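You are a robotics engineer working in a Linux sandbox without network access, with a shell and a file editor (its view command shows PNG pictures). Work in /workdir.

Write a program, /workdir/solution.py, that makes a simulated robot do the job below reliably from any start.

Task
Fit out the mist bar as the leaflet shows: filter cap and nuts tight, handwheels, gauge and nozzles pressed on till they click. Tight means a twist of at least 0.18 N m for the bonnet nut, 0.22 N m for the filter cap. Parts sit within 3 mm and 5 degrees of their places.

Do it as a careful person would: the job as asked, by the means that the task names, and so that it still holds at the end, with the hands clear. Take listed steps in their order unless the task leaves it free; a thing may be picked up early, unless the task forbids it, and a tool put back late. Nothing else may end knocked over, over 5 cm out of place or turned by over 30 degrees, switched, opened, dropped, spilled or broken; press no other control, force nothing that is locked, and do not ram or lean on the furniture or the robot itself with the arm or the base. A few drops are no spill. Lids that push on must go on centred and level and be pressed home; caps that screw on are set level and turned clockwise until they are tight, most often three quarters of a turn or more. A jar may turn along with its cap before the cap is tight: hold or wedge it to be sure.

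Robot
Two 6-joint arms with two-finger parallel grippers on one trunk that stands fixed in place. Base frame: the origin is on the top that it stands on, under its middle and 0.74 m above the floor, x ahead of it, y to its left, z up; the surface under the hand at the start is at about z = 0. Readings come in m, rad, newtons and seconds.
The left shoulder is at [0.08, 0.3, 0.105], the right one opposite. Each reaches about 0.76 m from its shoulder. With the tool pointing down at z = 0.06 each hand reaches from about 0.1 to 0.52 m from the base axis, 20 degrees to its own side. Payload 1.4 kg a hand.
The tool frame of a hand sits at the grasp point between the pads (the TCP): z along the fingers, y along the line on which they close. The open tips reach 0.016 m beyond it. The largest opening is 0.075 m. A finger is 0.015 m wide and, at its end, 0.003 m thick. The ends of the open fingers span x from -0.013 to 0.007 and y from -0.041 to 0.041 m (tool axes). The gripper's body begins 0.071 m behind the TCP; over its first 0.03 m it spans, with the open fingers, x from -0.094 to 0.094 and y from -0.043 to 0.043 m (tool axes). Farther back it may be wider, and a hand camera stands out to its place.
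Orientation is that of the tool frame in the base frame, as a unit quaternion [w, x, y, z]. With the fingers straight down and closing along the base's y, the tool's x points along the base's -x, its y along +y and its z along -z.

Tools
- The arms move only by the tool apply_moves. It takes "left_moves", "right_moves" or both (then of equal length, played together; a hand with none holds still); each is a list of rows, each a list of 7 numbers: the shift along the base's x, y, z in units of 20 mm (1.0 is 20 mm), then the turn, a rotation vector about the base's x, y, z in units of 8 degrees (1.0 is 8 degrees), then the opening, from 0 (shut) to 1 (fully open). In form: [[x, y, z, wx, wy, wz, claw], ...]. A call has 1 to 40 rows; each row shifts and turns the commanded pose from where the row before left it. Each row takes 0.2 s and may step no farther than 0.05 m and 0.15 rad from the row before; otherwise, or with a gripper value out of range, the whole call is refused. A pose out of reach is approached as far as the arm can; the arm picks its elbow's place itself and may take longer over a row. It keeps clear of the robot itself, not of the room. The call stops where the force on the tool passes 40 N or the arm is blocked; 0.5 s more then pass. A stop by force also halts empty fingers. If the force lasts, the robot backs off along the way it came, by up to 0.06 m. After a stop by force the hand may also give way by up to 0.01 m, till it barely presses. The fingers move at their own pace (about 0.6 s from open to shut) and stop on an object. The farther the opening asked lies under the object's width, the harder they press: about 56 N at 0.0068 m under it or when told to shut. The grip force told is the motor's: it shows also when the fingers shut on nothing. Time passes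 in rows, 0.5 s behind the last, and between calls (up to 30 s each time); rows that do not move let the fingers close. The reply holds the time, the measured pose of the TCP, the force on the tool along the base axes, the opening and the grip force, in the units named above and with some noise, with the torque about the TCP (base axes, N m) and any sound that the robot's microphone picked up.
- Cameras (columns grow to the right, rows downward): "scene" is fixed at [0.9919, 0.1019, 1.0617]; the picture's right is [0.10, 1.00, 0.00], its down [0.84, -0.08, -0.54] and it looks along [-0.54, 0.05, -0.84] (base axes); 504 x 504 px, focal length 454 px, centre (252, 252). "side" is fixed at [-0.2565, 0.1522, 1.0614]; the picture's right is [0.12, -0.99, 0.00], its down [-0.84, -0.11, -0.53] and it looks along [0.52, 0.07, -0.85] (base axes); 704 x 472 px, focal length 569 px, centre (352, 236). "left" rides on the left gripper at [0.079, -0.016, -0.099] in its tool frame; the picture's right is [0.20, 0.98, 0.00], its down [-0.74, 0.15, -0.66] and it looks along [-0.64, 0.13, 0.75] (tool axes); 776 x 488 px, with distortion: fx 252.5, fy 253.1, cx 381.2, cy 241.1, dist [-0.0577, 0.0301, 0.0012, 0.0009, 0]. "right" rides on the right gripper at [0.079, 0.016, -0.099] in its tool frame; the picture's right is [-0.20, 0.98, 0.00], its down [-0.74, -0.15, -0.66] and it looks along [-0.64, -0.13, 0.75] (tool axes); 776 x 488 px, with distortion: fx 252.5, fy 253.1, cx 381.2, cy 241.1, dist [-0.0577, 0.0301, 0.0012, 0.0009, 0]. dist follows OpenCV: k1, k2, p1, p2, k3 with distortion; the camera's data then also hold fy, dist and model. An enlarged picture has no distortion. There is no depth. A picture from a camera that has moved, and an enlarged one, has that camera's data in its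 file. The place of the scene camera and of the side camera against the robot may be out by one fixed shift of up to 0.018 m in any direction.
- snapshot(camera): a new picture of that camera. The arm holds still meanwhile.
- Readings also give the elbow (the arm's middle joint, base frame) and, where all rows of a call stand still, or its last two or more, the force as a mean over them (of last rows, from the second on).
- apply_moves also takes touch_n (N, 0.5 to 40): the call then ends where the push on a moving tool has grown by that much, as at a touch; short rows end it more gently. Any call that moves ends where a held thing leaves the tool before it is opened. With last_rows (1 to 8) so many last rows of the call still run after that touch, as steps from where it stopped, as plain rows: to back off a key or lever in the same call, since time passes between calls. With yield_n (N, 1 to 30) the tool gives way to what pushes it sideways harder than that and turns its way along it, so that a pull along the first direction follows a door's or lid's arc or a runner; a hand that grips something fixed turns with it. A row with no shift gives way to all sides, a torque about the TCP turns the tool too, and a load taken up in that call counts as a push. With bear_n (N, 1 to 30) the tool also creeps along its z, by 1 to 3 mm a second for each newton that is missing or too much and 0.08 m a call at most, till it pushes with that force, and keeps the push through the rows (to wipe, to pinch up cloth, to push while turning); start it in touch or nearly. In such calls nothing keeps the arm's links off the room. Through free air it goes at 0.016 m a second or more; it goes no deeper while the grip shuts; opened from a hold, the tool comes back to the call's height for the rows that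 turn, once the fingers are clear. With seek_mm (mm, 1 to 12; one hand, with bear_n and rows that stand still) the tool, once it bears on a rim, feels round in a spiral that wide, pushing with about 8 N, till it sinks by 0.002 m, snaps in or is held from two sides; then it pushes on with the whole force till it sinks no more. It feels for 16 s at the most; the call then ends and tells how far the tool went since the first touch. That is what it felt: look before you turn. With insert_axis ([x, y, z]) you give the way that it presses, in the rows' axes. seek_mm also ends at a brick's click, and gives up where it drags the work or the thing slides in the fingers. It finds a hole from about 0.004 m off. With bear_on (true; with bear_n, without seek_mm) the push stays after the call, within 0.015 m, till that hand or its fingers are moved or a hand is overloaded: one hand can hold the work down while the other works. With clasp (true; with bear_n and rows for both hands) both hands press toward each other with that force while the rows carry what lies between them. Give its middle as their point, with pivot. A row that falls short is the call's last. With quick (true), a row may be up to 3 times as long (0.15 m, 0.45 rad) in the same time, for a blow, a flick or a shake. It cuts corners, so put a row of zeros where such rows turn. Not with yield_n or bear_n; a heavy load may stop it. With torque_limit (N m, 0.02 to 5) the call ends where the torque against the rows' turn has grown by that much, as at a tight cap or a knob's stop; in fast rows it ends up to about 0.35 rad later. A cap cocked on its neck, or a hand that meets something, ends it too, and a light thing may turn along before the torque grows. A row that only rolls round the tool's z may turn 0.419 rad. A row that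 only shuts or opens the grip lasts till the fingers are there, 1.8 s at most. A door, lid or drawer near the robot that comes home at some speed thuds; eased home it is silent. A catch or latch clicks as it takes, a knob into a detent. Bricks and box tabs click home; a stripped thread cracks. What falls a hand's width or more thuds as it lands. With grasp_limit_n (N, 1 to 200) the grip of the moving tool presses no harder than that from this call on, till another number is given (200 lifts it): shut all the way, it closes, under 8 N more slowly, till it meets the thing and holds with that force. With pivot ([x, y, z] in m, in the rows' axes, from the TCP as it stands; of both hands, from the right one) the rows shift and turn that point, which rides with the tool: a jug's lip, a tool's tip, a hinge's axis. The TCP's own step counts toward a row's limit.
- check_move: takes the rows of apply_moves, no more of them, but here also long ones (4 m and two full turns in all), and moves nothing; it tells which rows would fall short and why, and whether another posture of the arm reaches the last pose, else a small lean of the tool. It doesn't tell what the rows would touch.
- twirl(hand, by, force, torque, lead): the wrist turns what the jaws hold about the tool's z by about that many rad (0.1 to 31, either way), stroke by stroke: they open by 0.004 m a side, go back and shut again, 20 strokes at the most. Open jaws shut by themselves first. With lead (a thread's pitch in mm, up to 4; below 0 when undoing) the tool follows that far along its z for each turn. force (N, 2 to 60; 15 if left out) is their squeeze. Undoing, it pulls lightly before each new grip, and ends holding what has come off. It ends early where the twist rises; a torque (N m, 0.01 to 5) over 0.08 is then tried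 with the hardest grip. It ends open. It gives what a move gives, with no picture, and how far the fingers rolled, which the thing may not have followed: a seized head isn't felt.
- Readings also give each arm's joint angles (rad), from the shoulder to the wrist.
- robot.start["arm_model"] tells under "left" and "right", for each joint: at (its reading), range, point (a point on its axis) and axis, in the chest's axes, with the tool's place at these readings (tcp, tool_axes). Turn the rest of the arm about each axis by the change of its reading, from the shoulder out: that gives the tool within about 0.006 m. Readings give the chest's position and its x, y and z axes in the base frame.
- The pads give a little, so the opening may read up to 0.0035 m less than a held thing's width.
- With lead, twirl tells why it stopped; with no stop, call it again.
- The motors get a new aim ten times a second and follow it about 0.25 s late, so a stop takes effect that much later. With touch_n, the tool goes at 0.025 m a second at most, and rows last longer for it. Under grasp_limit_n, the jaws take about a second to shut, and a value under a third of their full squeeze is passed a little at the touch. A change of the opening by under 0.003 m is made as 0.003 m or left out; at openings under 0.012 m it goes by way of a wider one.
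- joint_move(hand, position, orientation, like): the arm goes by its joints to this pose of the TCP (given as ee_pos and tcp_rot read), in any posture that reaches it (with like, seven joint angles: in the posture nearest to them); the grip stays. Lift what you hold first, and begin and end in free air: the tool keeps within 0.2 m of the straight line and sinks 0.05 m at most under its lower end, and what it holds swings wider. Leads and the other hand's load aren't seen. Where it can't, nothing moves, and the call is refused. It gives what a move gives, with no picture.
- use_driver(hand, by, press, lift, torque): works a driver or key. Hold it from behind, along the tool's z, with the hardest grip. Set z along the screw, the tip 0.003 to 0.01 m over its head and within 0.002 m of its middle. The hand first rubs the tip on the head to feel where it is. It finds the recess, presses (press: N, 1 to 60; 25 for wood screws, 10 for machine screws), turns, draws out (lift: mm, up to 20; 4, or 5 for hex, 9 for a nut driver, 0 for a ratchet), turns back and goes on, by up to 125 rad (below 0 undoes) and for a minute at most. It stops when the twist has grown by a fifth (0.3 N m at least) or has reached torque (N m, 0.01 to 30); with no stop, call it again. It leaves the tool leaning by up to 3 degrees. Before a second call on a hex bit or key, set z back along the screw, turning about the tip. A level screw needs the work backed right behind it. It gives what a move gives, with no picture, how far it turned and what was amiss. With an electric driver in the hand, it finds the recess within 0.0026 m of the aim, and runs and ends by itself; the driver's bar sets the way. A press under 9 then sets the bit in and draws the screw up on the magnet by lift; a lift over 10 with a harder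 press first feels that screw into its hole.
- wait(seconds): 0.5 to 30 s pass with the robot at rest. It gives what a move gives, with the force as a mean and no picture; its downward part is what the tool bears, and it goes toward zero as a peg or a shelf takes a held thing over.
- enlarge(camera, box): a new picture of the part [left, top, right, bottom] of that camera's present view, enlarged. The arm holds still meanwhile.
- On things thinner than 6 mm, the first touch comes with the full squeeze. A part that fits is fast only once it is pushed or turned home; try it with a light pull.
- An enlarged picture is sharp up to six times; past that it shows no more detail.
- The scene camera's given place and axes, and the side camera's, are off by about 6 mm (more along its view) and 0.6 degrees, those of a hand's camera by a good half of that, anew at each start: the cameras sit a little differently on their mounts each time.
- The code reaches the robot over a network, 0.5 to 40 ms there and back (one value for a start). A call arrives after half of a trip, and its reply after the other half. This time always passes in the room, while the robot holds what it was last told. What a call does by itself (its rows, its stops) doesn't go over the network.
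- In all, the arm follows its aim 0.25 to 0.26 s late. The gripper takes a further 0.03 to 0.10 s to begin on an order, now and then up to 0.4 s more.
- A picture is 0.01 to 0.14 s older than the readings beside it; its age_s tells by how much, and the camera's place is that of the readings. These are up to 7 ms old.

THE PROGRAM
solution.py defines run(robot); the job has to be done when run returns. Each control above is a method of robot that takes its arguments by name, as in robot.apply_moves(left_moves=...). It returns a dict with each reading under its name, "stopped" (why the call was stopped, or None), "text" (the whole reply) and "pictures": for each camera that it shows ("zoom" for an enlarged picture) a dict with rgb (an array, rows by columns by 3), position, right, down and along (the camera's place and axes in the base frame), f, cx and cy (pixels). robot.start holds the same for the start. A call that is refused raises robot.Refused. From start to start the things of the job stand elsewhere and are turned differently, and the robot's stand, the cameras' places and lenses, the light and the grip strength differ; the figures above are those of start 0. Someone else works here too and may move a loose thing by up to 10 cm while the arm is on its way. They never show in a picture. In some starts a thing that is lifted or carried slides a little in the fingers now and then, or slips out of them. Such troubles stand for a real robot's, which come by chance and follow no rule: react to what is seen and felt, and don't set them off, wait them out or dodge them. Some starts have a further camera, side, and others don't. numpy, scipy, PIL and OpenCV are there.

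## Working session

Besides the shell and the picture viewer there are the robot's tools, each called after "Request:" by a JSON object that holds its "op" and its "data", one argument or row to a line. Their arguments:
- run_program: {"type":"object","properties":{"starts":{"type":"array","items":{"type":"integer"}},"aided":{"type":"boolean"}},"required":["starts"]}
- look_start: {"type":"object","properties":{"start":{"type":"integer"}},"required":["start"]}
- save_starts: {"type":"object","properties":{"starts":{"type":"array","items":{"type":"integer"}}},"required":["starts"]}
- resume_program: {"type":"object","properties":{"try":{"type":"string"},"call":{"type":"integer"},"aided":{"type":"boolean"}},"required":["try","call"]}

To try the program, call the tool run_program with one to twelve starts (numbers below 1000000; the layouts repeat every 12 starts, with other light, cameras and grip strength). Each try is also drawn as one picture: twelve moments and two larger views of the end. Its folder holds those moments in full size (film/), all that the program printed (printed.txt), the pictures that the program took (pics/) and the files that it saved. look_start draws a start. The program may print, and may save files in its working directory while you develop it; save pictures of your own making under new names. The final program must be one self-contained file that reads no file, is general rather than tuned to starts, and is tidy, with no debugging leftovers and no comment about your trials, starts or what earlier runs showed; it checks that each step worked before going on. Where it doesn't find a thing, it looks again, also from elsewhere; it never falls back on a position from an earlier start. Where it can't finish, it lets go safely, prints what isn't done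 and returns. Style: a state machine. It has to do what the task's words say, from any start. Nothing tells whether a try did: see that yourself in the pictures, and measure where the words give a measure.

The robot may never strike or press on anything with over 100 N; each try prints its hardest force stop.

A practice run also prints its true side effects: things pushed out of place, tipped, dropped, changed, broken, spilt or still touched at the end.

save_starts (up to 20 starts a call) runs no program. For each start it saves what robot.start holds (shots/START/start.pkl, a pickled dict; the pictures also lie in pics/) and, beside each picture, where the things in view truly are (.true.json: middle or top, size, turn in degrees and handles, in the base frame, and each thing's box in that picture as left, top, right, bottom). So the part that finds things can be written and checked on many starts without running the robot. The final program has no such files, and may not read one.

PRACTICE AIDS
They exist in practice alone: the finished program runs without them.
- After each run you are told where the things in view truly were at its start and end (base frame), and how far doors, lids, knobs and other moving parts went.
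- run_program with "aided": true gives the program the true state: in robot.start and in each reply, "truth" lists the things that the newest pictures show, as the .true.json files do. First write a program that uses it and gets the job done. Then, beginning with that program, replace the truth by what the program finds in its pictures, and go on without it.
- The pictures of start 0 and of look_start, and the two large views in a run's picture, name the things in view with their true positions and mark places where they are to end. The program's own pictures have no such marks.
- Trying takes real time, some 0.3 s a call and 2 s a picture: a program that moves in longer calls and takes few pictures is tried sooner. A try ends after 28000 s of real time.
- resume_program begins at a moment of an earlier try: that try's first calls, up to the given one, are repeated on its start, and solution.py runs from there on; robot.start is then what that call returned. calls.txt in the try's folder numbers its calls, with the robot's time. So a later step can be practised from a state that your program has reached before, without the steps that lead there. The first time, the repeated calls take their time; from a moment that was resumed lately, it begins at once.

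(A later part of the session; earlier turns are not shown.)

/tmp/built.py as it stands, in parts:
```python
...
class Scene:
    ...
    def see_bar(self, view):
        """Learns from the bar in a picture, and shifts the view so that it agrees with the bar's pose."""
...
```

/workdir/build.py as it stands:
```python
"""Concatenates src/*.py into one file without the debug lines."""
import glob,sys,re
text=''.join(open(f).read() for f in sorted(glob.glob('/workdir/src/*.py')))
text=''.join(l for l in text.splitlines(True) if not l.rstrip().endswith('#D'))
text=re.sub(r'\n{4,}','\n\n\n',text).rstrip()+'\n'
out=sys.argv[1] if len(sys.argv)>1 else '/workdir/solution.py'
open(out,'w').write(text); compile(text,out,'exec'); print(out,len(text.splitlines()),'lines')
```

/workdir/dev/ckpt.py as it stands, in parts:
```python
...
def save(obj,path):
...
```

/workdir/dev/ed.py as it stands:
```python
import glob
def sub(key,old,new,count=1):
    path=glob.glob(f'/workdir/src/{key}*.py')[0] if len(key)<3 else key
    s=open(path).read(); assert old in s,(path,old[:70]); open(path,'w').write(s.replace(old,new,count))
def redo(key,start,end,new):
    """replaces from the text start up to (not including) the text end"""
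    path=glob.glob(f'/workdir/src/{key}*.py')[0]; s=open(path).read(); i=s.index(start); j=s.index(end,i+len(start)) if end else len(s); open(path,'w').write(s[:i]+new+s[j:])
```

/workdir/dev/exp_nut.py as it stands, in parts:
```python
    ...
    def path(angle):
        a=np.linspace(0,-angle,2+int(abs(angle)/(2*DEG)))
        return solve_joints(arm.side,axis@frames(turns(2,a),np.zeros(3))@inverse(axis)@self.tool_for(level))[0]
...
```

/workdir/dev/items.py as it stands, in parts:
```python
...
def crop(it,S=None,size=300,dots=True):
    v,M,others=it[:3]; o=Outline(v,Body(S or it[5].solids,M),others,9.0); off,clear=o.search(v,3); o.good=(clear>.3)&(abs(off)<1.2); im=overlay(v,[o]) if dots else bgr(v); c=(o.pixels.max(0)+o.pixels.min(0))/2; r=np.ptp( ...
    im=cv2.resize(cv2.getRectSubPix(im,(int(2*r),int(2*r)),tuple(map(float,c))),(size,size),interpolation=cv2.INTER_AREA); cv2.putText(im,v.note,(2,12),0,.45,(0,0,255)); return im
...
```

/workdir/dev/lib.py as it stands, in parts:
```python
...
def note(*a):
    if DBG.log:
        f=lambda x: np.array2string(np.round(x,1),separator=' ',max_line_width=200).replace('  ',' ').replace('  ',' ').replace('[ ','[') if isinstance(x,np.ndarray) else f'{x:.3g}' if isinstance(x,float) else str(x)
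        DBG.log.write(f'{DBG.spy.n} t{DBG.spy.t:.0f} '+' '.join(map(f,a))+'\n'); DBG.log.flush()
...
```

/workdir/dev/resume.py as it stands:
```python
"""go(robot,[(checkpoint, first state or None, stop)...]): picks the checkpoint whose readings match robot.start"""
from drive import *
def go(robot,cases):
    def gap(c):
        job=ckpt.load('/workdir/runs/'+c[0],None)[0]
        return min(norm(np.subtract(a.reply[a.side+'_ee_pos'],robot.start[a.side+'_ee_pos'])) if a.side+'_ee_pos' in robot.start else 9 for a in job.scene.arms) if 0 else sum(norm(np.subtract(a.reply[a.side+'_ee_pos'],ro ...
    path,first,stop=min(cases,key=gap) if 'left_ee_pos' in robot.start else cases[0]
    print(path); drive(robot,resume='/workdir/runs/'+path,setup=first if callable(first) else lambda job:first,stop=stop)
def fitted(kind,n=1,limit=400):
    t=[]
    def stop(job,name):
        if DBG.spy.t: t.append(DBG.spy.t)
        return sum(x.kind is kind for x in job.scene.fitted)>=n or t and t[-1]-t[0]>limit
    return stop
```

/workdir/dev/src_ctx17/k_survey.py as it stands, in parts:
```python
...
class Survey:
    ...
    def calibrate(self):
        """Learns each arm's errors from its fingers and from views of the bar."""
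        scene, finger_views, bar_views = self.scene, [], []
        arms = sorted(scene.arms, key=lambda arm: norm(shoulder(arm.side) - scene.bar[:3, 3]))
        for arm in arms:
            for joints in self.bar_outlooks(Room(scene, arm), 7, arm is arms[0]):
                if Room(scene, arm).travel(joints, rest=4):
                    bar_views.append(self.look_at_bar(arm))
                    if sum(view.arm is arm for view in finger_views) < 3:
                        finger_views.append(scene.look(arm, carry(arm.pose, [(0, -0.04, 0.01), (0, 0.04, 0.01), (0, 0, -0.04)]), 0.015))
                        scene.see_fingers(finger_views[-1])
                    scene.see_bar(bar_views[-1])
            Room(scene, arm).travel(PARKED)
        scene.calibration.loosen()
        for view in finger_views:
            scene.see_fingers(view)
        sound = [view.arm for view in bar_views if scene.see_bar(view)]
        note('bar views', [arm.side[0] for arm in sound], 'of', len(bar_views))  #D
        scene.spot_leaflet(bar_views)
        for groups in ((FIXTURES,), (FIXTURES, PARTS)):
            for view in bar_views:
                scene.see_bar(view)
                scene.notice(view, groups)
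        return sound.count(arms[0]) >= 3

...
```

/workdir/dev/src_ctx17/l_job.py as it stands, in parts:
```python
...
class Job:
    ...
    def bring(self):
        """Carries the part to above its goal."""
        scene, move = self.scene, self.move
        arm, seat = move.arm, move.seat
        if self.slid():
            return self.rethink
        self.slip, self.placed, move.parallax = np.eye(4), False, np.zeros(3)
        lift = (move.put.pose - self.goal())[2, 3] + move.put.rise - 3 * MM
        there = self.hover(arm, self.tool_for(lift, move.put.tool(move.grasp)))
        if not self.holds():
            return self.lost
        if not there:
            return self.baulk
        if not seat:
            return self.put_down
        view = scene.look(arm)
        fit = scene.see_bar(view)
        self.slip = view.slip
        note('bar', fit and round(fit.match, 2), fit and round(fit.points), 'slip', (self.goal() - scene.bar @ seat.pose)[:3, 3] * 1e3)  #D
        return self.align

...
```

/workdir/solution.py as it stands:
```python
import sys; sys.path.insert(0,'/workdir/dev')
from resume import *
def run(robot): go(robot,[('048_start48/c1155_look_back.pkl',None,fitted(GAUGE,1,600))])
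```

```bash
cd /workdir && python - <<'E'
import sys; sys.path.insert(0,'/workdir/dev')
from ed import *
sub('l',"        fit = scene.see_bar(view)\n        self.slip = view.slip\n        note('bar', fit and round(fit.match, 2), fit and round(fit.points), 'slip',","        scene.see_bar(view)\n        self.slip = view.slip\n        note('bar', 'slip',")
E
python build.py && rm -rf dev/src_run50 && cp -r src dev/src_run50 && cp solution.py dev/built_run50.py && python -c "
import time; t=time.time(); import solution; print('import',round(time.time()-t,1),'s')" && rm -rf __pycache__
```

```text
/workdir/solution.py 2752 lines
import 0.4 s
```

Request:
{"op": "run_program", "data": {
  "starts": [60,61,62,63,64,65,66,67,68,69,70,71]
}}

```text
start 60: the program ran to its end; ended at 2750 s after 1423 calls; force stops 0; side effects: none; picture: runs/050_start60/film.png
truly, at the start (base frame, m): valve cartridge middle [0.51, 0.036, 0.029], turned -9.0 degrees; valve cartridge middle [0.272, 0.087, 0.029], turned 44.0 degrees; valve cartridge middle [0.351, -0.147, 0.029], turned -65.0 degrees; valve cartridge middle [0.368, -0.069, 0.029], turned 32.0 degrees; filter screen middle [0.367, 0.513, 0.031], turned -134.0 degrees; sealing ring middle [0.75, 0.312, 0.031], turned -146.0 degrees; bonnet nut middle [0.292, 0.164, 0.008], turned -31.0 degrees; red handwheel middle [0.285, 0.283, 0.008], turned 165.0 degrees; blue mist nozzle middle [0.189, 0.042, 0.009], turned 128.0 degrees; bonnet nut middle [0.221, 0.127, 0.008], turned 142.0 degrees; red handwheel middle [0.522, 0.398, 0.008], turned 20.0 degrees; orange mist nozzle middle [0.415, -0.02, 0.009], turned -139.0 degrees; bonnet nut middle [0.155, -0.032, 0.008], turned -79.0 degrees; red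 handwheel middle [0.428, 0.277, 0.008], turned 141.0 degrees; orange mist nozzle middle [0.22, -0.012, 0.009], turned -20.0 degrees; bonnet nut middle [0.136, 0.209, 0.008], turned 161.0 degrees
truly, at the end (base frame, m): valve cartridge middle [0.318, 0.035, 0.069], turned 60.0 degrees; valve cartridge middle [0.417, 0.135, 0.07], turned 5.0 degrees; valve cartridge middle [0.368, 0.085, 0.069], turned -96.0 degrees; valve cartridge middle [0.467, 0.184, 0.069], turned 72.0 degrees; filter screen middle [0.563, 0.28, 0.071], turned -103.0 degrees; sealing ring middle [0.562, 0.279, 0.069], turned -152.0 degrees; bonnet nut middle [0.368, 0.085, 0.065], turned -37.0 degrees; red handwheel middle [0.368, 0.085, 0.096], turned 64.0 degrees; blue mist nozzle middle [0.514, 0.137, 0.075], turned 58.0 degrees; bonnet nut middle [0.467, 0.184, 0.065], turned -133.0 degrees; red handwheel middle [0.318, 0.035, 0.096], turned 100.0 degrees; orange mist nozzle middle [0.415, 0.038, 0.075], turned 170.0 degrees; bonnet nut middle [0.417, 0.134, 0.065], turned 38.0 degrees; red handwheel middle [0.467, 0.184, 0.096], turned 141.0 degrees; orange mist nozzle middle [0.463, 0.086, 0.075], turned -111.0 degrees; bonnet nut middle [0.318, 0.035, 0.065], turned 175.0 degrees
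All parts are fitted.

start 61: the program ran to its end; ended at 2702 s after 1403 calls; force stops 0; side effects: none; picture: runs/050_start61/film.png
truly, at the start (base frame, m): valve cartridge middle [0.2, -0.006, 0.029], turned -45.0 degrees; valve cartridge middle [0.048, 0.174, 0.029], turned 9.0 degrees; valve cartridge middle [0.561, -0.036, 0.029], turned 59.0 degrees; valve cartridge middle [0.462, 0.116, 0.029], turned 135.0 degrees; filter screen middle [0.453, 0.348, 0.031], turned -111.0 degrees; sealing ring middle [0.364, 0.656, 0.031], turned -108.0 degrees; bonnet nut middle [0.107, 0.502, 0.008], turned -53.0 degrees; red handwheel middle [0.152, 0.436, 0.008], turned -156.0 degrees; blue mist nozzle middle [0.432, 0.266, 0.009], turned 8.0 degrees; bonnet nut middle [0.154, 0.345, 0.008], turned 50.0 degrees; red handwheel middle [0.433, 0.192, 0.008], turned 68.0 degrees; orange mist nozzle middle [0.349, -0.174, 0.009], turned -1.0 degrees; bonnet nut middle [0.19, 0.06, 0.008], turned -3.0 degrees; red handwheel middle [0.143, 0.269, 0.008], turned 159.0 degrees; orange mist nozzle middle [0.485, -0.005, 0.009], turned -147.0 degrees; bonnet nut middle [0.219, 0.204, 0.008], turned -130.0 degrees
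truly, at the end (base frame, m): valve cartridge middle [0.3, 0.36, 0.069], turned 156.0 degrees; valve cartridge middle [0.3, 0.29, 0.069], turned -131.0 degrees; valve cartridge middle [0.3, 0.22, 0.069], turned 138.0 degrees; valve cartridge middle [0.3, 0.151, 0.069], turned 124.0 degrees; filter screen middle [0.299, 0.496, 0.071], turned 170.0 degrees; sealing ring middle [0.301, 0.494, 0.069], turned -18.0 degrees; bonnet nut middle [0.3, 0.22, 0.065], turned -83.0 degrees; red handwheel middle [0.3, 0.151, 0.096], turned -95.0 degrees; blue mist nozzle middle [0.366, 0.36, 0.075], turned 69.0 degrees; bonnet nut middle [0.3, 0.29, 0.065], turned 23.0 degrees; red handwheel middle [0.3, 0.36, 0.096], turned 68.0 degrees; orange mist nozzle middle [0.367, 0.22, 0.075], turned -159.0 degrees; bonnet nut middle [0.3, 0.15, 0.065], turned 161.0 degrees; red handwheel middle [0.3, 0.29, 0.096], turned -71.0 degrees; orange mist nozzle middle [0.366, 0.29, 0.075], turned -76.0 degrees; bonnet nut middle [0.3, 0.36, 0.065], turned 125.0 degrees
All parts are fitted.

start 62: the program ran to its end; ended at 2566 s after 1364 calls; force stops 0; side effects: none; picture: runs/050_start62/film.png
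truly, at the start (base frame, m): valve cartridge middle [0.284, 0.063, 0.029], turned -126.0 degrees; valve cartridge middle [0.319, 0.256, 0.029], turned 96.0 degrees; valve cartridge middle [0.162, 0.28, 0.029], turned -30.0 degrees; valve cartridge middle [0.335, -0.136, 0.029], turned 169.0 degrees; filter screen middle [0.408, 0.315, 0.031], turned 56.0 degrees; sealing ring middle [0.799, 0.322, 0.031], turned -110.0 degrees; bonnet nut middle [0.478, 0.099, 0.008], turned 24.0 degrees; red handwheel middle [0.223, 0.31, 0.008], turned -119.0 degrees; blue mist nozzle middle [0.208, 0.2, 0.009], turned -161.0 degrees; bonnet nut middle [0.339, 0.377, 0.008], turned 104.0 degrees; red handwheel middle [0.526, 0.422, 0.008], turned 2.0 degrees; orange mist nozzle middle [0.138, 0.074, 0.009], turned -78.0 degrees; bonnet nut middle [0.133, 0.228, 0.008], turned -44.0 degrees; red handwheel middle [0.441, 0.507, 0.008], turned -172.0 degrees; orange mist nozzle middle [0.236, 0.094, 0.009], turned 88.0 degrees; bonnet nut middle [0.316, -0.247, 0.008], turned 138.0 degrees
truly, at the end (base frame, m): valve cartridge middle [0.417, 0.205, 0.069], turned 153.0 degrees; valve cartridge middle [0.467, 0.254, 0.069], turned 115.0 degrees; valve cartridge middle [0.367, 0.156, 0.069], turned -10.0 degrees; valve cartridge middle [0.318, 0.107, 0.069], turned -102.0 degrees; filter screen middle [0.563, 0.35, 0.071], turned 16.0 degrees; sealing ring middle [0.562, 0.349, 0.069], turned -99.0 degrees; bonnet nut middle [0.417, 0.205, 0.065], turned 70.0 degrees; red handwheel middle [0.467, 0.254, 0.096], turned -79.0 degrees; blue mist nozzle middle [0.514, 0.208, 0.075], turned -30.0 degrees; bonnet nut middle [0.467, 0.255, 0.065], turned 30.0 degrees; red handwheel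 middle [0.367, 0.156, 0.096], turned -18.0 degrees; orange mist nozzle middle [0.464, 0.158, 0.075], turned -89.0 degrees; bonnet nut middle [0.368, 0.156, 0.065], turned 7.0 degrees; red handwheel middle [0.417, 0.205, 0.096], turned -132.0 degrees; orange mist nozzle middle [0.414, 0.109, 0.075], turned -40.0 degrees; bonnet nut middle [0.318, 0.106, 0.065], turned -112.0 degrees
All parts are fitted.

start 63: the program ran to its end; ended at 2470 s after 1315 calls; force stops 0; side effects: none; picture: runs/050_start63/film.png
truly, at the start (base frame, m): valve cartridge middle [0.494, -0.529, 0.029], turned 173.0 degrees; valve cartridge middle [0.34, -0.651, 0.029], turned 0.0 degrees; valve cartridge middle [0.314, -0.561, 0.029], turned -149.0 degrees; valve cartridge middle [0.25, -0.559, 0.029], turned -121.0 degrees; filter screen middle [0.571, -0.01, 0.031], turned 50.0 degrees; sealing ring middle [0.433, -0.03, 0.031], turned -88.0 degrees; bonnet nut middle [0.348, -0.049, 0.008], turned -43.0 degrees; red handwheel middle [0.11, -0.456, 0.008], turned 112.0 degrees; blue mist nozzle middle [0.278, -0.413, 0.014], turned -180.0 degrees; bonnet nut middle [0.122, -0.169, 0.008], turned -6.0 degrees; red handwheel middle [0.148, -0.039, 0.008], turned -177.0 degrees; orange mist nozzle middle [0.467, -0.401, 0.009], turned 25.0 degrees; bonnet nut middle [0.274, -0.634, 0.008], turned 93.0 degrees; red handwheel middle [0.242, -0.271, 0.008], turned 74.0 degrees; orange mist nozzle middle [0.133, -0.583, 0.009], turned -20.0 degrees; bonnet nut middle [0.566, -0.681, 0.008], turned -5.0 degrees
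truly, at the end (base frame, m): valve cartridge middle [0.35, -0.29, 0.069], turned 92.0 degrees; valve cartridge middle [0.35, -0.36, 0.069], turned -10.0 degrees; valve cartridge middle [0.35, -0.5, 0.07], turned -111.0 degrees; valve cartridge middle [0.35, -0.43, 0.069], turned -81.0 degrees; filter screen middle [0.351, -0.155, 0.071], turned 19.0 degrees; sealing ring middle [0.349, -0.154, 0.069], turned -142.0 degrees; bonnet nut middle [0.35, -0.43, 0.065], turned 161.0 degrees; red handwheel middle [0.35, -0.43, 0.096], turned 122.0 degrees; blue mist nozzle middle [0.417, -0.5, 0.075], turned -138.0 degrees; bonnet nut middle [0.35, -0.5, 0.065], turned 37.0 degrees; red handwheel middle [0.35, -0.29, 0.096], turned 74.0 degrees; orange mist nozzle middle [0.416, -0.36, 0.075], turned -53.0 degrees; bonnet nut middle [0.35, -0.36, 0.065], turned -173.0 degrees; red handwheel middle [0.35, -0.36, 0.096], turned -5.0 degrees; orange mist nozzle middle [0.417, -0.43, 0.076], turned -148.0 degrees; bonnet nut middle [0.35, -0.29, 0.065], turned 102.0 degrees
All parts are fitted.

start 64: the program ran to its end; ended at 2485 s after 1350 calls; force stops 0; side effects: none; picture: runs/050_start64/film.png
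truly, at the start (base frame, m): valve cartridge middle [0.202, -0.336, 0.029], turned 117.0 degrees; valve cartridge middle [0.501, -0.397, 0.029], turned -178.0 degrees; valve cartridge middle [0.535, -0.657, 0.029], turned 101.0 degrees; valve cartridge middle [0.301, -0.402, 0.029], turned 169.0 degrees; filter screen middle [0.413, 0.181, 0.031], turned 62.0 degrees; sealing ring middle [0.489, 0.089, 0.031], turned -86.0 degrees; bonnet nut middle [0.143, -0.137, 0.008], turned 55.0 degrees; red handwheel middle [0.393, 0.063, 0.008], turned -86.0 degrees; blue mist nozzle middle [0.506, -0.546, 0.009], turned -3.0 degrees; bonnet nut middle [0.494, -0.301, 0.008], turned 102.0 degrees; red handwheel middle [0.252, -0.146, 0.008], turned -125.0 degrees; orange mist nozzle middle [0.546, -0.707, 0.009], turned 1.0 degrees; bonnet nut middle [0.126, -0.425, 0.008], turned -139.0 degrees; red handwheel middle [0.135, 0.032, 0.008], turned 37.0 degrees; orange mist nozzle middle [0.546, -0.538, 0.009], turned 85.0 degrees; bonnet nut middle [0.266, -0.531, 0.008], turned -1.0 degrees
truly, at the end (base frame, m): valve cartridge middle [0.35, -0.19, 0.069], turned -78.0 degrees; valve cartridge middle [0.35, -0.26, 0.069], turned -139.0 degrees; valve cartridge middle [0.35, -0.33, 0.069], turned 120.0 degrees; valve cartridge middle [0.35, -0.4, 0.069], turned -1.0 degrees; filter screen middle [0.351, -0.054, 0.071], turned 31.0 degrees; sealing ring middle [0.35, -0.055, 0.069], turned -88.0 degrees; bonnet nut middle [0.35, -0.26, 0.065], turned 100.0 degrees; red handwheel middle [0.35, -0.33, 0.096], turned -176.0 degrees; blue mist nozzle middle [0.416, -0.19, 0.075], turned -55.0 degrees; bonnet nut middle [0.35, -0.4, 0.065], turned -76.0 degrees; red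 handwheel middle [0.35, -0.4, 0.096], turned 156.0 degrees; orange mist nozzle middle [0.416, -0.259, 0.075], turned 102.0 degrees; bonnet nut middle [0.35, -0.33, 0.065], turned -53.0 degrees; red handwheel middle [0.35, -0.26, 0.096], turned -12.0 degrees; orange mist nozzle middle [0.416, -0.329, 0.075], turned -161.0 degrees; bonnet nut middle [0.35, -0.19, 0.065], turned -169.0 degrees
All parts are fitted.

start 65: the program ran to its end; ended at 2754 s after 1476 calls; force stops 0; side effects: none; picture: runs/050_start65/film.png
truly, at the start (base frame, m): valve cartridge middle [0.827, -0.26, 0.029], turned -66.0 degrees; valve cartridge middle [0.784, -0.233, 0.029], turned -40.0 degrees; valve cartridge middle [0.622, -0.259, 0.029], turned 180.0 degrees; valve cartridge middle [0.58, -0.438, 0.029], turned -50.0 degrees; filter screen middle [0.364, 0.257, 0.031], turned 72.0 degrees; sealing ring middle [0.175, 0.059, 0.031], turned -45.0 degrees; bonnet nut middle [0.31, -0.515, 0.008], turned 113.0 degrees; red handwheel middle [0.204, -0.199, 0.008], turned 28.0 degrees; blue mist nozzle middle [0.397, -0.565, 0.009], turned -48.0 degrees; bonnet nut middle [0.364, -0.368, 0.008], turned 94.0 degrees; red handwheel middle [0.341, -0.277, 0.008], turned -55.0 degrees; orange mist nozzle middle [0.75, -0.285, 0.009], turned -4.0 degrees; bonnet nut middle [0.405, -0.311, 0.008], turned 47.0 degrees; red handwheel middle [0.261, -0.239, 0.008], turned -106.0 degrees; orange mist nozzle middle [0.652, -0.519, 0.009], turned 55.0 degrees; bonnet nut middle [0.42, -0.471, 0.008], turned 13.0 degrees
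truly, at the end (base frame, m): valve cartridge middle [0.382, -0.169, 0.07], turned -125.0 degrees; valve cartridge middle [0.431, -0.219, 0.069], turned 19.0 degrees; valve cartridge middle [0.481, -0.269, 0.07], turned -170.0 degrees; valve cartridge middle [0.53, -0.318, 0.069], turned -1.0 degrees; filter screen middle [0.287, -0.075, 0.071], turned -35.0 degrees; sealing ring middle [0.286, -0.074, 0.069], turned -113.0 degrees; bonnet nut middle [0.431, -0.219, 0.065], turned -76.0 degrees; red handwheel middle [0.382, -0.169, 0.096], turned 158.0 degrees; blue mist nozzle middle [0.577, -0.272, 0.075], turned 112.0 degrees; bonnet nut middle [0.481, -0.269, 0.065], turned -121.0 degrees; red handwheel middle [0.481, -0.269, 0.096], turned -45.0 degrees; orange mist nozzle middle [0.528, -0.222, 0.075], turned 176.0 degrees; bonnet nut middle [0.382, -0.17, 0.065], turned -103.0 degrees; red handwheel middle [0.53, -0.318, 0.096], turned -67.0 degrees; orange mist nozzle middle [0.781, -0.557, 0.009], turned 0.0 degrees; bonnet nut middle [0.53, -0.318, 0.065], turned 67.0 degrees
Not done: orange nozzle

start 66: the program ran to its end; ended at 2384 s after 1254 calls; force stops 0; side effects: none; picture: runs/050_start66/film.png
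truly, at the start (base frame, m): valve cartridge middle [0.599, -0.626, 0.029], turned -43.0 degrees; valve cartridge middle [0.284, -0.382, 0.029], turned -150.0 degrees; valve cartridge middle [0.33, -0.638, 0.029], turned 156.0 degrees; valve cartridge middle [0.484, -0.582, 0.029], turned -95.0 degrees; filter screen middle [0.513, -0.147, 0.031], turned -178.0 degrees; sealing ring middle [0.459, 0.061, 0.031], turned -103.0 degrees; bonnet nut middle [0.256, -0.275, 0.008], turned 88.0 degrees; red handwheel middle [0.143, -0.08, 0.008], turned -80.0 degrees; blue mist nozzle middle [0.139, -0.43, 0.009], turned -106.0 degrees; bonnet nut middle [0.204, -0.087, 0.008], turned -101.0 degrees; red handwheel middle [0.261, -0.189, 0.008], turned 118.0 degrees; orange mist nozzle middle [0.577, -0.509, 0.009], turned 42.0 degrees; bonnet nut middle [0.257, -0.462, 0.008], turned 171.0 degrees; red handwheel middle [0.184, -0.204, 0.008], turned -121.0 degrees; orange mist nozzle middle [0.463, -0.364, 0.009], turned -81.0 degrees; bonnet nut middle [0.214, -0.549, 0.008], turned -21.0 degrees
truly, at the end (base frame, m): valve cartridge middle [0.35, -0.33, 0.069], turned -24.0 degrees; valve cartridge middle [0.35, -0.19, 0.069], turned -33.0 degrees; valve cartridge middle [0.35, -0.4, 0.069], turned 15.0 degrees; valve cartridge middle [0.35, -0.26, 0.069], turned -85.0 degrees; filter screen middle [0.351, -0.056, 0.071], turned 122.0 degrees; sealing ring middle [0.35, -0.055, 0.069], turned -35.0 degrees; bonnet nut middle [0.35, -0.4, 0.065], turned 28.0 degrees; red handwheel middle [0.35, -0.26, 0.096], turned 79.0 degrees; blue mist nozzle middle [0.417, -0.19, 0.075], turned -138.0 degrees; bonnet nut middle [0.35, -0.19, 0.065], turned -37.0 degrees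; red handwheel middle [0.35, -0.33, 0.096], turned 88.0 degrees; orange mist nozzle middle [0.416, -0.26, 0.075], turned 132.0 degrees; bonnet nut middle [0.35, -0.26, 0.065], turned -176.0 degrees; red handwheel middle [0.35, -0.19, 0.096], turned -122.0 degrees; orange mist nozzle middle [0.416, -0.33, 0.075], turned 100.0 degrees; bonnet nut middle [0.35, -0.33, 0.065], turned 142.0 degrees
All parts are fitted.

start 67: the program ran to its end; ended at 2599 s after 1372 calls; force stops 0; side effects: none; picture: runs/050_start67/film.png
truly, at the start (base frame, m): valve cartridge middle [0.101, -0.128, 0.029], turned -15.0 degrees; valve cartridge middle [0.154, 0.329, 0.029], turned 69.0 degrees; valve cartridge middle [0.193, -0.214, 0.029], turned -123.0 degrees; filter screen middle [0.618, 0.424, 0.031], turned -125.0 degrees; sealing ring middle [0.759, 0.355, 0.031], turned -121.0 degrees; bonnet nut middle [0.29, 0.309, 0.008], turned -180.0 degrees; red handwheel middle [0.377, 0.292, 0.008], turned -45.0 degrees; blue mist nozzle middle [0.262, 0.088, 0.009], turned -128.0 degrees; bonnet nut middle [0.367, 0.387, 0.008], turned 121.0 degrees; red handwheel middle [0.485, 0.459, 0.008], turned -150.0 degrees; orange mist nozzle middle [0.386, -0.136, 0.009], turned 38.0 degrees; bonnet nut middle [0.163, 0.17, 0.008], turned 61.0 degrees; red handwheel middle [0.418, 0.344, 0.008], turned -175.0 degrees; orange mist nozzle middle [0.327, -0.131, 0.009], turned -177.0 degrees; bonnet nut middle [0.165, 0.253, 0.008], turned 30.0 degrees; red handwheel middle [0.512, 0.548, 0.008], turned 48.0 degrees
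truly, at the end (base frame, m): valve cartridge middle [0.467, 0.255, 0.069], turned 74.0 degrees; valve cartridge middle [0.417, 0.205, 0.069], turned 107.0 degrees; valve cartridge middle [0.318, 0.106, 0.069], turned 177.0 degrees; valve cartridge middle [0.368, 0.155, 0.069], turned -164.0 degrees; filter screen middle [0.563, 0.35, 0.071], turned -125.0 degrees; sealing ring middle [0.562, 0.351, 0.069], turned -54.0 degrees; bonnet nut middle [0.467, 0.255, 0.065], turned -144.0 degrees; red handwheel middle [0.417, 0.205, 0.096], turned 124.0 degrees; blue mist nozzle middle [0.365, 0.059, 0.075], turned -121.0 degrees; bonnet nut middle [0.417, 0.205, 0.065], turned 96.0 degrees; red handwheel middle [0.467, 0.255, 0.096], turned 179.0 degrees; orange mist nozzle middle [0.415, 0.109, 0.075], turned -60.0 degrees; bonnet nut middle [0.368, 0.156, 0.065], turned 115.0 degrees; red handwheel middle [0.368, 0.155, 0.096], turned -175.0 degrees; orange mist nozzle middle [0.464, 0.158, 0.075], turned -99.0 degrees; bonnet nut middle [0.318, 0.106, 0.065], turned 43.0 degrees
All parts are fitted.

start 68: the program ran to its end; ended at 2611 s after 1403 calls; force stops 0; side effects: none; picture: runs/050_start68/film.png
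truly, at the start (base frame, m): valve cartridge middle [0.222, -0.463, 0.029], turned 147.0 degrees; valve cartridge middle [0.096, -0.535, 0.029], turned 169.0 degrees; valve cartridge middle [0.26, -0.598, 0.029], turned -17.0 degrees; valve cartridge middle [0.444, -0.808, 0.029], turned 102.0 degrees; filter screen middle [0.472, -0.162, 0.031], turned 75.0 degrees; sealing ring middle [0.424, -0.023, 0.031], turned -98.0 degrees; bonnet nut middle [0.273, -0.335, 0.008], turned -163.0 degrees; red handwheel middle [0.15, 0.012, 0.008], turned 20.0 degrees; blue mist nozzle middle [0.478, -0.469, 0.009], turned -60.0 degrees; bonnet nut middle [0.177, -0.358, 0.008], turned -7.0 degrees; red handwheel middle [0.487, -0.244, 0.008], turned 141.0 degrees; orange mist nozzle middle [0.495, -0.737, 0.009], turned -95.0 degrees; bonnet nut middle [0.568, -0.614, 0.008], turned -163.0 degrees; red handwheel middle [0.298, 0.086, 0.008], turned 86.0 degrees; orange mist nozzle middle [0.584, -0.718, 0.009], turned 173.0 degrees; bonnet nut middle [0.167, -0.58, 0.008], turned 122.0 degrees
truly, at the end (base frame, m): valve cartridge middle [0.35, -0.36, 0.069], turned -141.0 degrees; valve cartridge middle [0.35, -0.5, 0.069], turned 45.0 degrees; valve cartridge middle [0.35, -0.43, 0.069], turned 42.0 degrees; valve cartridge middle [0.35, -0.29, 0.069], turned 113.0 degrees; filter screen middle [0.35, -0.156, 0.071], turned 25.0 degrees; sealing ring middle [0.351, -0.154, 0.069], turned -40.0 degrees; bonnet nut middle [0.35, -0.43, 0.065], turned 163.0 degrees; red handwheel middle [0.35, -0.5, 0.096], turned 99.0 degrees; blue mist nozzle middle [0.417, -0.29, 0.075], turned -115.0 degrees; bonnet nut middle [0.35, -0.5, 0.065], turned 123.0 degrees; red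 handwheel middle [0.35, -0.36, 0.096], turned 131.0 degrees; orange mist nozzle middle [0.416, -0.43, 0.075], turned -132.0 degrees; bonnet nut middle [0.35, -0.29, 0.065], turned 102.0 degrees; red handwheel middle [0.35, -0.43, 0.096], turned 57.0 degrees; orange mist nozzle middle [0.416, -0.36, 0.075], turned 90.0 degrees; bonnet nut middle [0.35, -0.36, 0.065], turned -143.0 degrees
All parts are fitted.

start 69: the program ran to its end; ended at 2683 s after 1453 calls; force stops 0; side effects: none; picture: runs/050_start69/film.png
truly, at the start (base frame, m): valve cartridge middle [0.384, -0.153, 0.029], turned -43.0 degrees; valve cartridge middle [0.394, 0.234, 0.029], turned 125.0 degrees; valve cartridge middle [0.082, 0.158, 0.029], turned -159.0 degrees; valve cartridge middle [0.365, -0.301, 0.029], turned 148.0 degrees; filter screen middle [0.558, 0.094, 0.031], turned 51.0 degrees; sealing ring middle [0.798, 0.234, 0.031], turned -120.0 degrees; bonnet nut middle [0.518, 0.035, 0.008], turned -80.0 degrees; red handwheel middle [0.476, 0.441, 0.008], turned -150.0 degrees; blue mist nozzle middle [0.408, -0.029, 0.009], turned -63.0 degrees; bonnet nut middle [0.417, 0.299, 0.008], turned 157.0 degrees; red handwheel middle [0.348, 0.345, 0.008], turned 79.0 degrees; orange mist nozzle middle [0.148, 0.053, 0.009], turned 142.0 degrees; bonnet nut middle [0.212, 0.102, 0.008], turned -9.0 degrees; red handwheel middle [0.324, 0.17, 0.008], turned -31.0 degrees; orange mist nozzle middle [0.231, 0.018, 0.04], turned 116.0 degrees; bonnet nut middle [0.314, 0.277, 0.008], turned 45.0 degrees
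truly, at the end (base frame, m): valve cartridge middle [0.368, 0.085, 0.069], turned -63.0 degrees; valve cartridge middle [0.467, 0.184, 0.069], turned 145.0 degrees; valve cartridge middle [0.417, 0.134, 0.069], turned -30.0 degrees; valve cartridge middle [0.318, 0.035, 0.07], turned 117.0 degrees; filter screen middle [0.562, 0.279, 0.071], turned 100.0 degrees; sealing ring middle [0.562, 0.28, 0.069], turned 179.0 degrees; bonnet nut middle [0.318, 0.035, 0.065], turned -62.0 degrees; red handwheel middle [0.318, 0.035, 0.096], turned -9.0 degrees; blue mist nozzle middle [0.365, -0.011, 0.075], turned -150.0 degrees; bonnet nut middle [0.467, 0.184, 0.065], turned 175.0 degrees; red handwheel middle [0.368, 0.085, 0.096], turned 170.0 degrees; orange mist nozzle middle [0.414, 0.038, 0.075], turned -163.0 degrees; bonnet nut middle [0.368, 0.085, 0.065], turned -15.0 degrees; red handwheel middle [0.417, 0.134, 0.096], turned -30.0 degrees; orange mist nozzle middle [0.464, 0.088, 0.075], turned 116.0 degrees; bonnet nut middle [0.417, 0.134, 0.065], turned -24.0 degrees
All parts are fitted.

start 70: the program ran to its end; ended at 2740 s after 1536 calls; force stops 0; side effects: none; picture: runs/050_start70/film.png
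truly, at the start (base frame, m): valve cartridge middle [0.7, -0.412, 0.029], turned 56.0 degrees; valve cartridge middle [0.752, -0.185, 0.029], turned -97.0 degrees; valve cartridge middle [0.652, -0.185, 0.029], turned 162.0 degrees; valve cartridge middle [0.526, -0.428, 0.029], turned 13.0 degrees; filter screen middle [0.226, -0.071, 0.031], turned 14.0 degrees; sealing ring middle [0.288, 0.163, 0.031], turned -32.0 degrees; bonnet nut middle [0.377, -0.192, 0.008], turned 129.0 degrees; red handwheel middle [0.222, -0.195, 0.008], turned -174.0 degrees; blue mist nozzle middle [0.575, -0.105, 0.009], turned -24.0 degrees; bonnet nut middle [0.441, -0.462, 0.008], turned 90.0 degrees; red handwheel middle [0.394, -0.349, 0.008], turned 123.0 degrees; orange mist nozzle middle [0.573, -0.479, 0.009], turned 163.0 degrees; bonnet nut middle [0.455, -0.314, 0.008], turned -30.0 degrees; red handwheel middle [0.151, -0.025, 0.008], turned -7.0 degrees; orange mist nozzle middle [0.578, -0.319, 0.009], turned -126.0 degrees; bonnet nut middle [0.285, -0.288, 0.008], turned -156.0 degrees
truly, at the end (base frame, m): valve cartridge middle [0.431, -0.149, 0.069], turned 75.0 degrees; valve cartridge middle [0.382, -0.099, 0.069], turned 174.0 degrees; valve cartridge middle [0.481, -0.198, 0.069], turned -134.0 degrees; valve cartridge middle [0.53, -0.248, 0.069], turned 33.0 degrees; filter screen middle [0.286, -0.004, 0.071], turned -16.0 degrees; sealing ring middle [0.286, -0.003, 0.069], turned -85.0 degrees; bonnet nut middle [0.382, -0.099, 0.065], turned -176.0 degrees; red handwheel middle [0.481, -0.198, 0.096], turned 118.0 degrees; blue mist nozzle middle [0.429, -0.052, 0.075], turned -167.0 degrees; bonnet nut middle [0.481, -0.198, 0.065], turned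 92.0 degrees; red handwheel middle [0.431, -0.149, 0.096], turned 132.0 degrees; orange mist nozzle middle [0.478, -0.102, 0.075], turned 94.0 degrees; bonnet nut middle [0.53, -0.247, 0.065], turned -78.0 degrees; red handwheel middle [0.382, -0.099, 0.096], turned 24.0 degrees; orange mist nozzle middle [0.528, -0.151, 0.075], turned 176.0 degrees; bonnet nut middle [0.431, -0.148, 0.065], turned -53.0 degrees
All parts are fitted.

start 71: the program ran to its end; ended at 2618 s after 1411 calls; force stops 0; side effects: none; picture: runs/050_start71/film.png
truly, at the start (base frame, m): valve cartridge middle [0.347, -0.313, 0.029], turned 34.0 degrees; valve cartridge middle [0.522, -0.421, 0.029], turned 149.0 degrees; valve cartridge middle [0.802, -0.44, 0.029], turned -35.0 degrees; valve cartridge middle [0.682, -0.376, 0.029], turned 36.0 degrees; filter screen middle [0.234, 0.168, 0.031], turned -73.0 degrees; sealing ring middle [0.186, 0.042, 0.031], turned -46.0 degrees; bonnet nut middle [0.294, -0.46, 0.008], turned 163.0 degrees; red handwheel middle [0.182, -0.299, 0.008], turned -64.0 degrees; blue mist nozzle middle [0.543, -0.333, 0.009], turned -66.0 degrees; bonnet nut middle [0.314, -0.543, 0.008], turned 20.0 degrees; red handwheel middle [0.207, -0.211, 0.008], turned 20.0 degrees; orange mist nozzle middle [0.66, -0.264, 0.009], turned -159.0 degrees; bonnet nut middle [0.297, -0.354, 0.008], turned -164.0 degrees; red handwheel middle [-0.068, -0.072, 0.008], turned -148.0 degrees; orange mist nozzle middle [0.442, -0.403, 0.009], turned -78.0 degrees; bonnet nut middle [0.463, -0.161, 0.008], turned 66.0 degrees
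truly, at the end (base frame, m): valve cartridge middle [0.41, -0.269, 0.07], turned 72.0 degrees; valve cartridge middle [0.46, -0.318, 0.069], turned 119.0 degrees; valve cartridge middle [0.312, -0.169, 0.069], turned 1.0 degrees; valve cartridge middle [0.36, -0.219, 0.069], turned 45.0 degrees; filter screen middle [0.216, -0.075, 0.071], turned -142.0 degrees; sealing ring middle [0.215, -0.074, 0.069], turned -84.0 degrees; bonnet nut middle [0.361, -0.219, 0.065], turned -34.0 degrees; red handwheel middle [0.46, -0.318, 0.096], turned 86.0 degrees; blue mist nozzle middle [0.358, -0.123, 0.076], turned -97.0 degrees; bonnet nut middle [0.41, -0.269, 0.065], turned 98.0 degrees; red handwheel middle [0.41, -0.269, 0.096], turned 151.0 degrees; orange mist nozzle middle [0.407, -0.172, 0.075], turned -76.0 degrees; bonnet nut middle [0.46, -0.318, 0.065], turned -83.0 degrees; red handwheel middle [0.36, -0.219, 0.096], turned 32.0 degrees; orange mist nozzle middle [0.457, -0.221, 0.075], turned -129.0 degrees; bonnet nut middle [0.311, -0.17, 0.065], turned 49.0 degrees
All parts are fitted.
```

```bash
cd /workdir && ls runs/050_start65 runs/050_start65/film && ls runs/050_start65/pics | wc -l && head -5 runs/050_start65/calls.txt | cut -c1-250 && python -c "
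from PIL import Image; import glob
for f in sorted(glob.glob('runs/050_start65/film/*'))[-3:]+['runs/050_start65/film.png']: print(f, Image.open(f).size if f.endswith('png') or f.endswith('jpg') else '')"
```

```text
runs/050_start65:
calls.txt
film
film.png
pics
printed.txt
solution.py

runs/050_start65/film:
00_0s.png
01_56s.png
02_143s.png
03_277s.png
04_434s.png
05_670s.png
06_922s.png
07_1204s.png
08_1483s.png
09_1827s.png
10_2246s.png
11_2754s.png
438
1 3.8 s apply_moves
2 7.5 s apply_moves
3 7.5 s enlarge
4 7.5 s enlarge
5 15.1 s apply_moves
runs/050_start65/film/09_1827s.png (640, 400)
runs/050_start65/film/10_2246s.png (640, 400)
runs/050_start65/film/11_2754s.png (640, 400)
runs/050_start65/film.png (1280, 1000)
```

View /workdir/runs/050_start65/film.png

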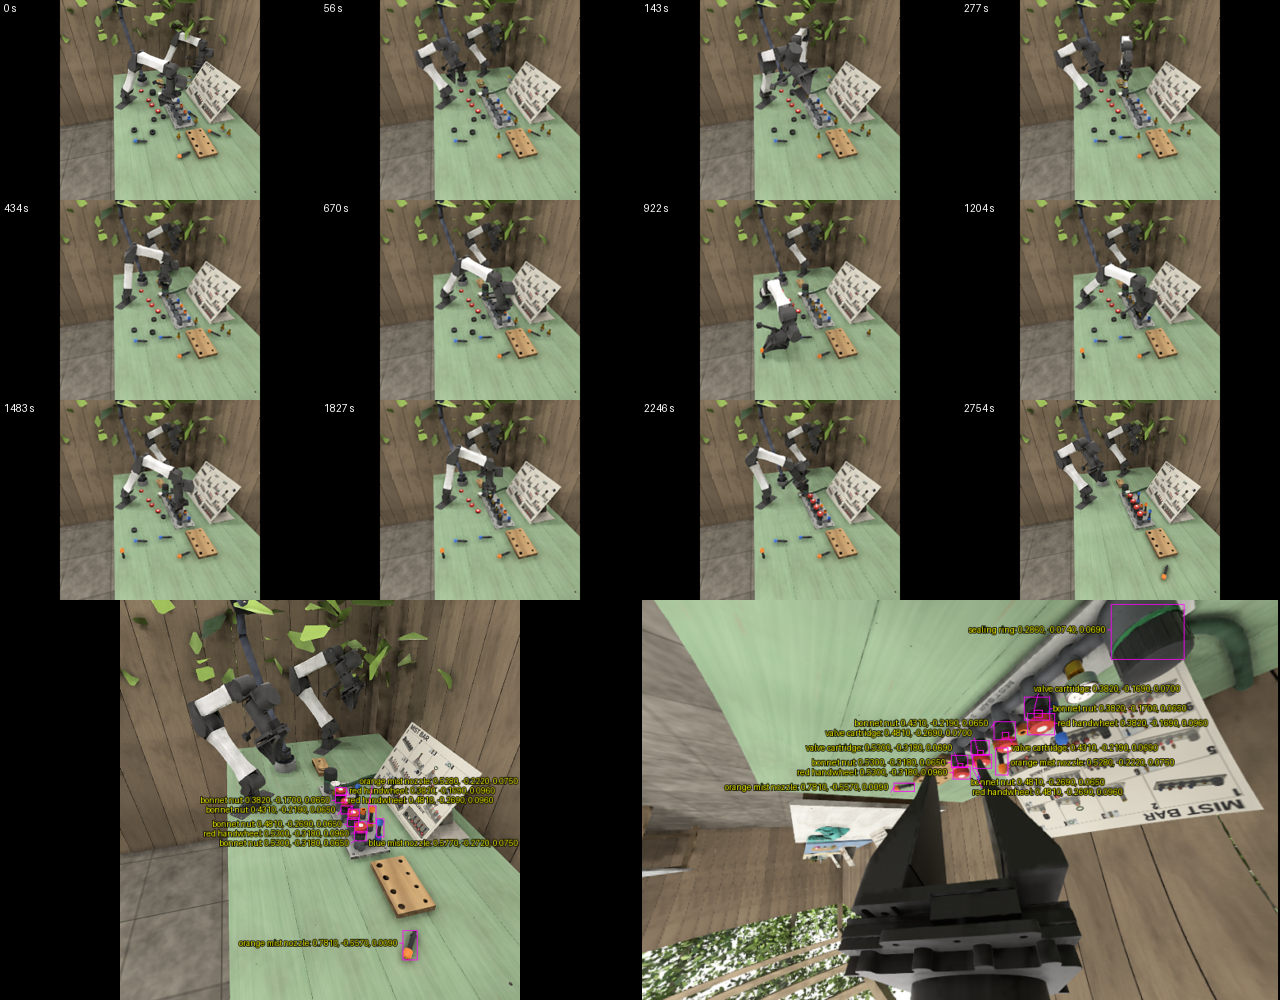

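```bash
cd /workdir && python - <<'E'
from PIL import Image
fs=['00_0s','06_922s','10_2246s','11_2754s']
ims=[Image.open(f'runs/050_start65/film/{f}.png').crop((120,80,520,400)).resize((640,512),Image.LANCZOS) for f in fs]
m=Image.new('RGB',(1280,1024))
for i,im in enumerate(ims): m.paste(im,(i%2*640,i//2*512))
m.save('v/m.png')
E
ls runs/050_start65/pics | tail -70 | tr '\n' ' '; cat dev/t118.py; awk '$2>2240' runs/050_start65/calls.txt | grep -c . ; cat runs/050_start65/pics/$(ls runs/050_start65/pics | grep json | tail -1) | head -c 700
```

```text
581_zoom.json 581_zoom.png 586_zoom.json 586_zoom.png 598_zoom.json 598_zoom.png 604_zoom.json 604_zoom.png 606_zoom.json 606_zoom.png 615_zoom.json 615_zoom.png 618_zoom.json 618_zoom.png 619_zoom.json 619_zoom.png 622_zoom.json 622_zoom.png 623_zoom.json 623_zoom.png 647_zoom.json 647_zoom.png 652_zoom.json 652_zoom.png 662_zoom.json 662_zoom.png 664_zoom.json 664_zoom.png 665_zoom.json 665_zoom.png 667_zoom.json 667_zoom.png 758_zoom.json 758_zoom.png 762_zoom.json 762_zoom.png 771_zoom.json 771_zoom.png 775_zoom.json 775_zoom.png 776_zoom.json 776_zoom.png 778_zoom.json 778_zoom.png 862_zoom.json 862_zoom.png 867_zoom.json 867_zoom.png 869_zoom.json 869_zoom.png 877_zoom.json 877_zoom.png 881_zoom.json 881_zoom.png 882_zoom.json 882_zoom.png 884_zoom.json 884_zoom.png 972_zoom.json 972_zoom.png 976_zoom.json 976_zoom.png 985_zoom.json 985_zoom.png 988_zoom.json 988_zoom.png 989_zoom.json 989_zoom.png 991_zoom.json 991_zoom.png """t118 RUN_start first last [cols scale]: the raw pictures of these calls"""
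from pv import *
ims=[draw(v,[],scale=1) for n,job,v in views(sys.argv[1],int(sys.argv[2]),int(sys.argv[3]))]
s=float(sys.argv[5]) if len(sys.argv)>5 else .7
mont([cv2.resize(i,None,fx=s,fy=s,interpolation=cv2.INTER_AREA) for i in ims],int(sys.argv[4]) if len(sys.argv)>4 else 3,'/workdir/v/m.png')
311
{"position": [0.4209, -0.2346, 0.2129], "right": [-0.8612, -0.5082, -0.0079], "down": [-0.3971, 0.6631, 0.6345], "along": [-0.3172, 0.5495, -0.7729], "f": 945.6, "cx": 381.6, "cy": 364.6, "age_s": 0.131}
```

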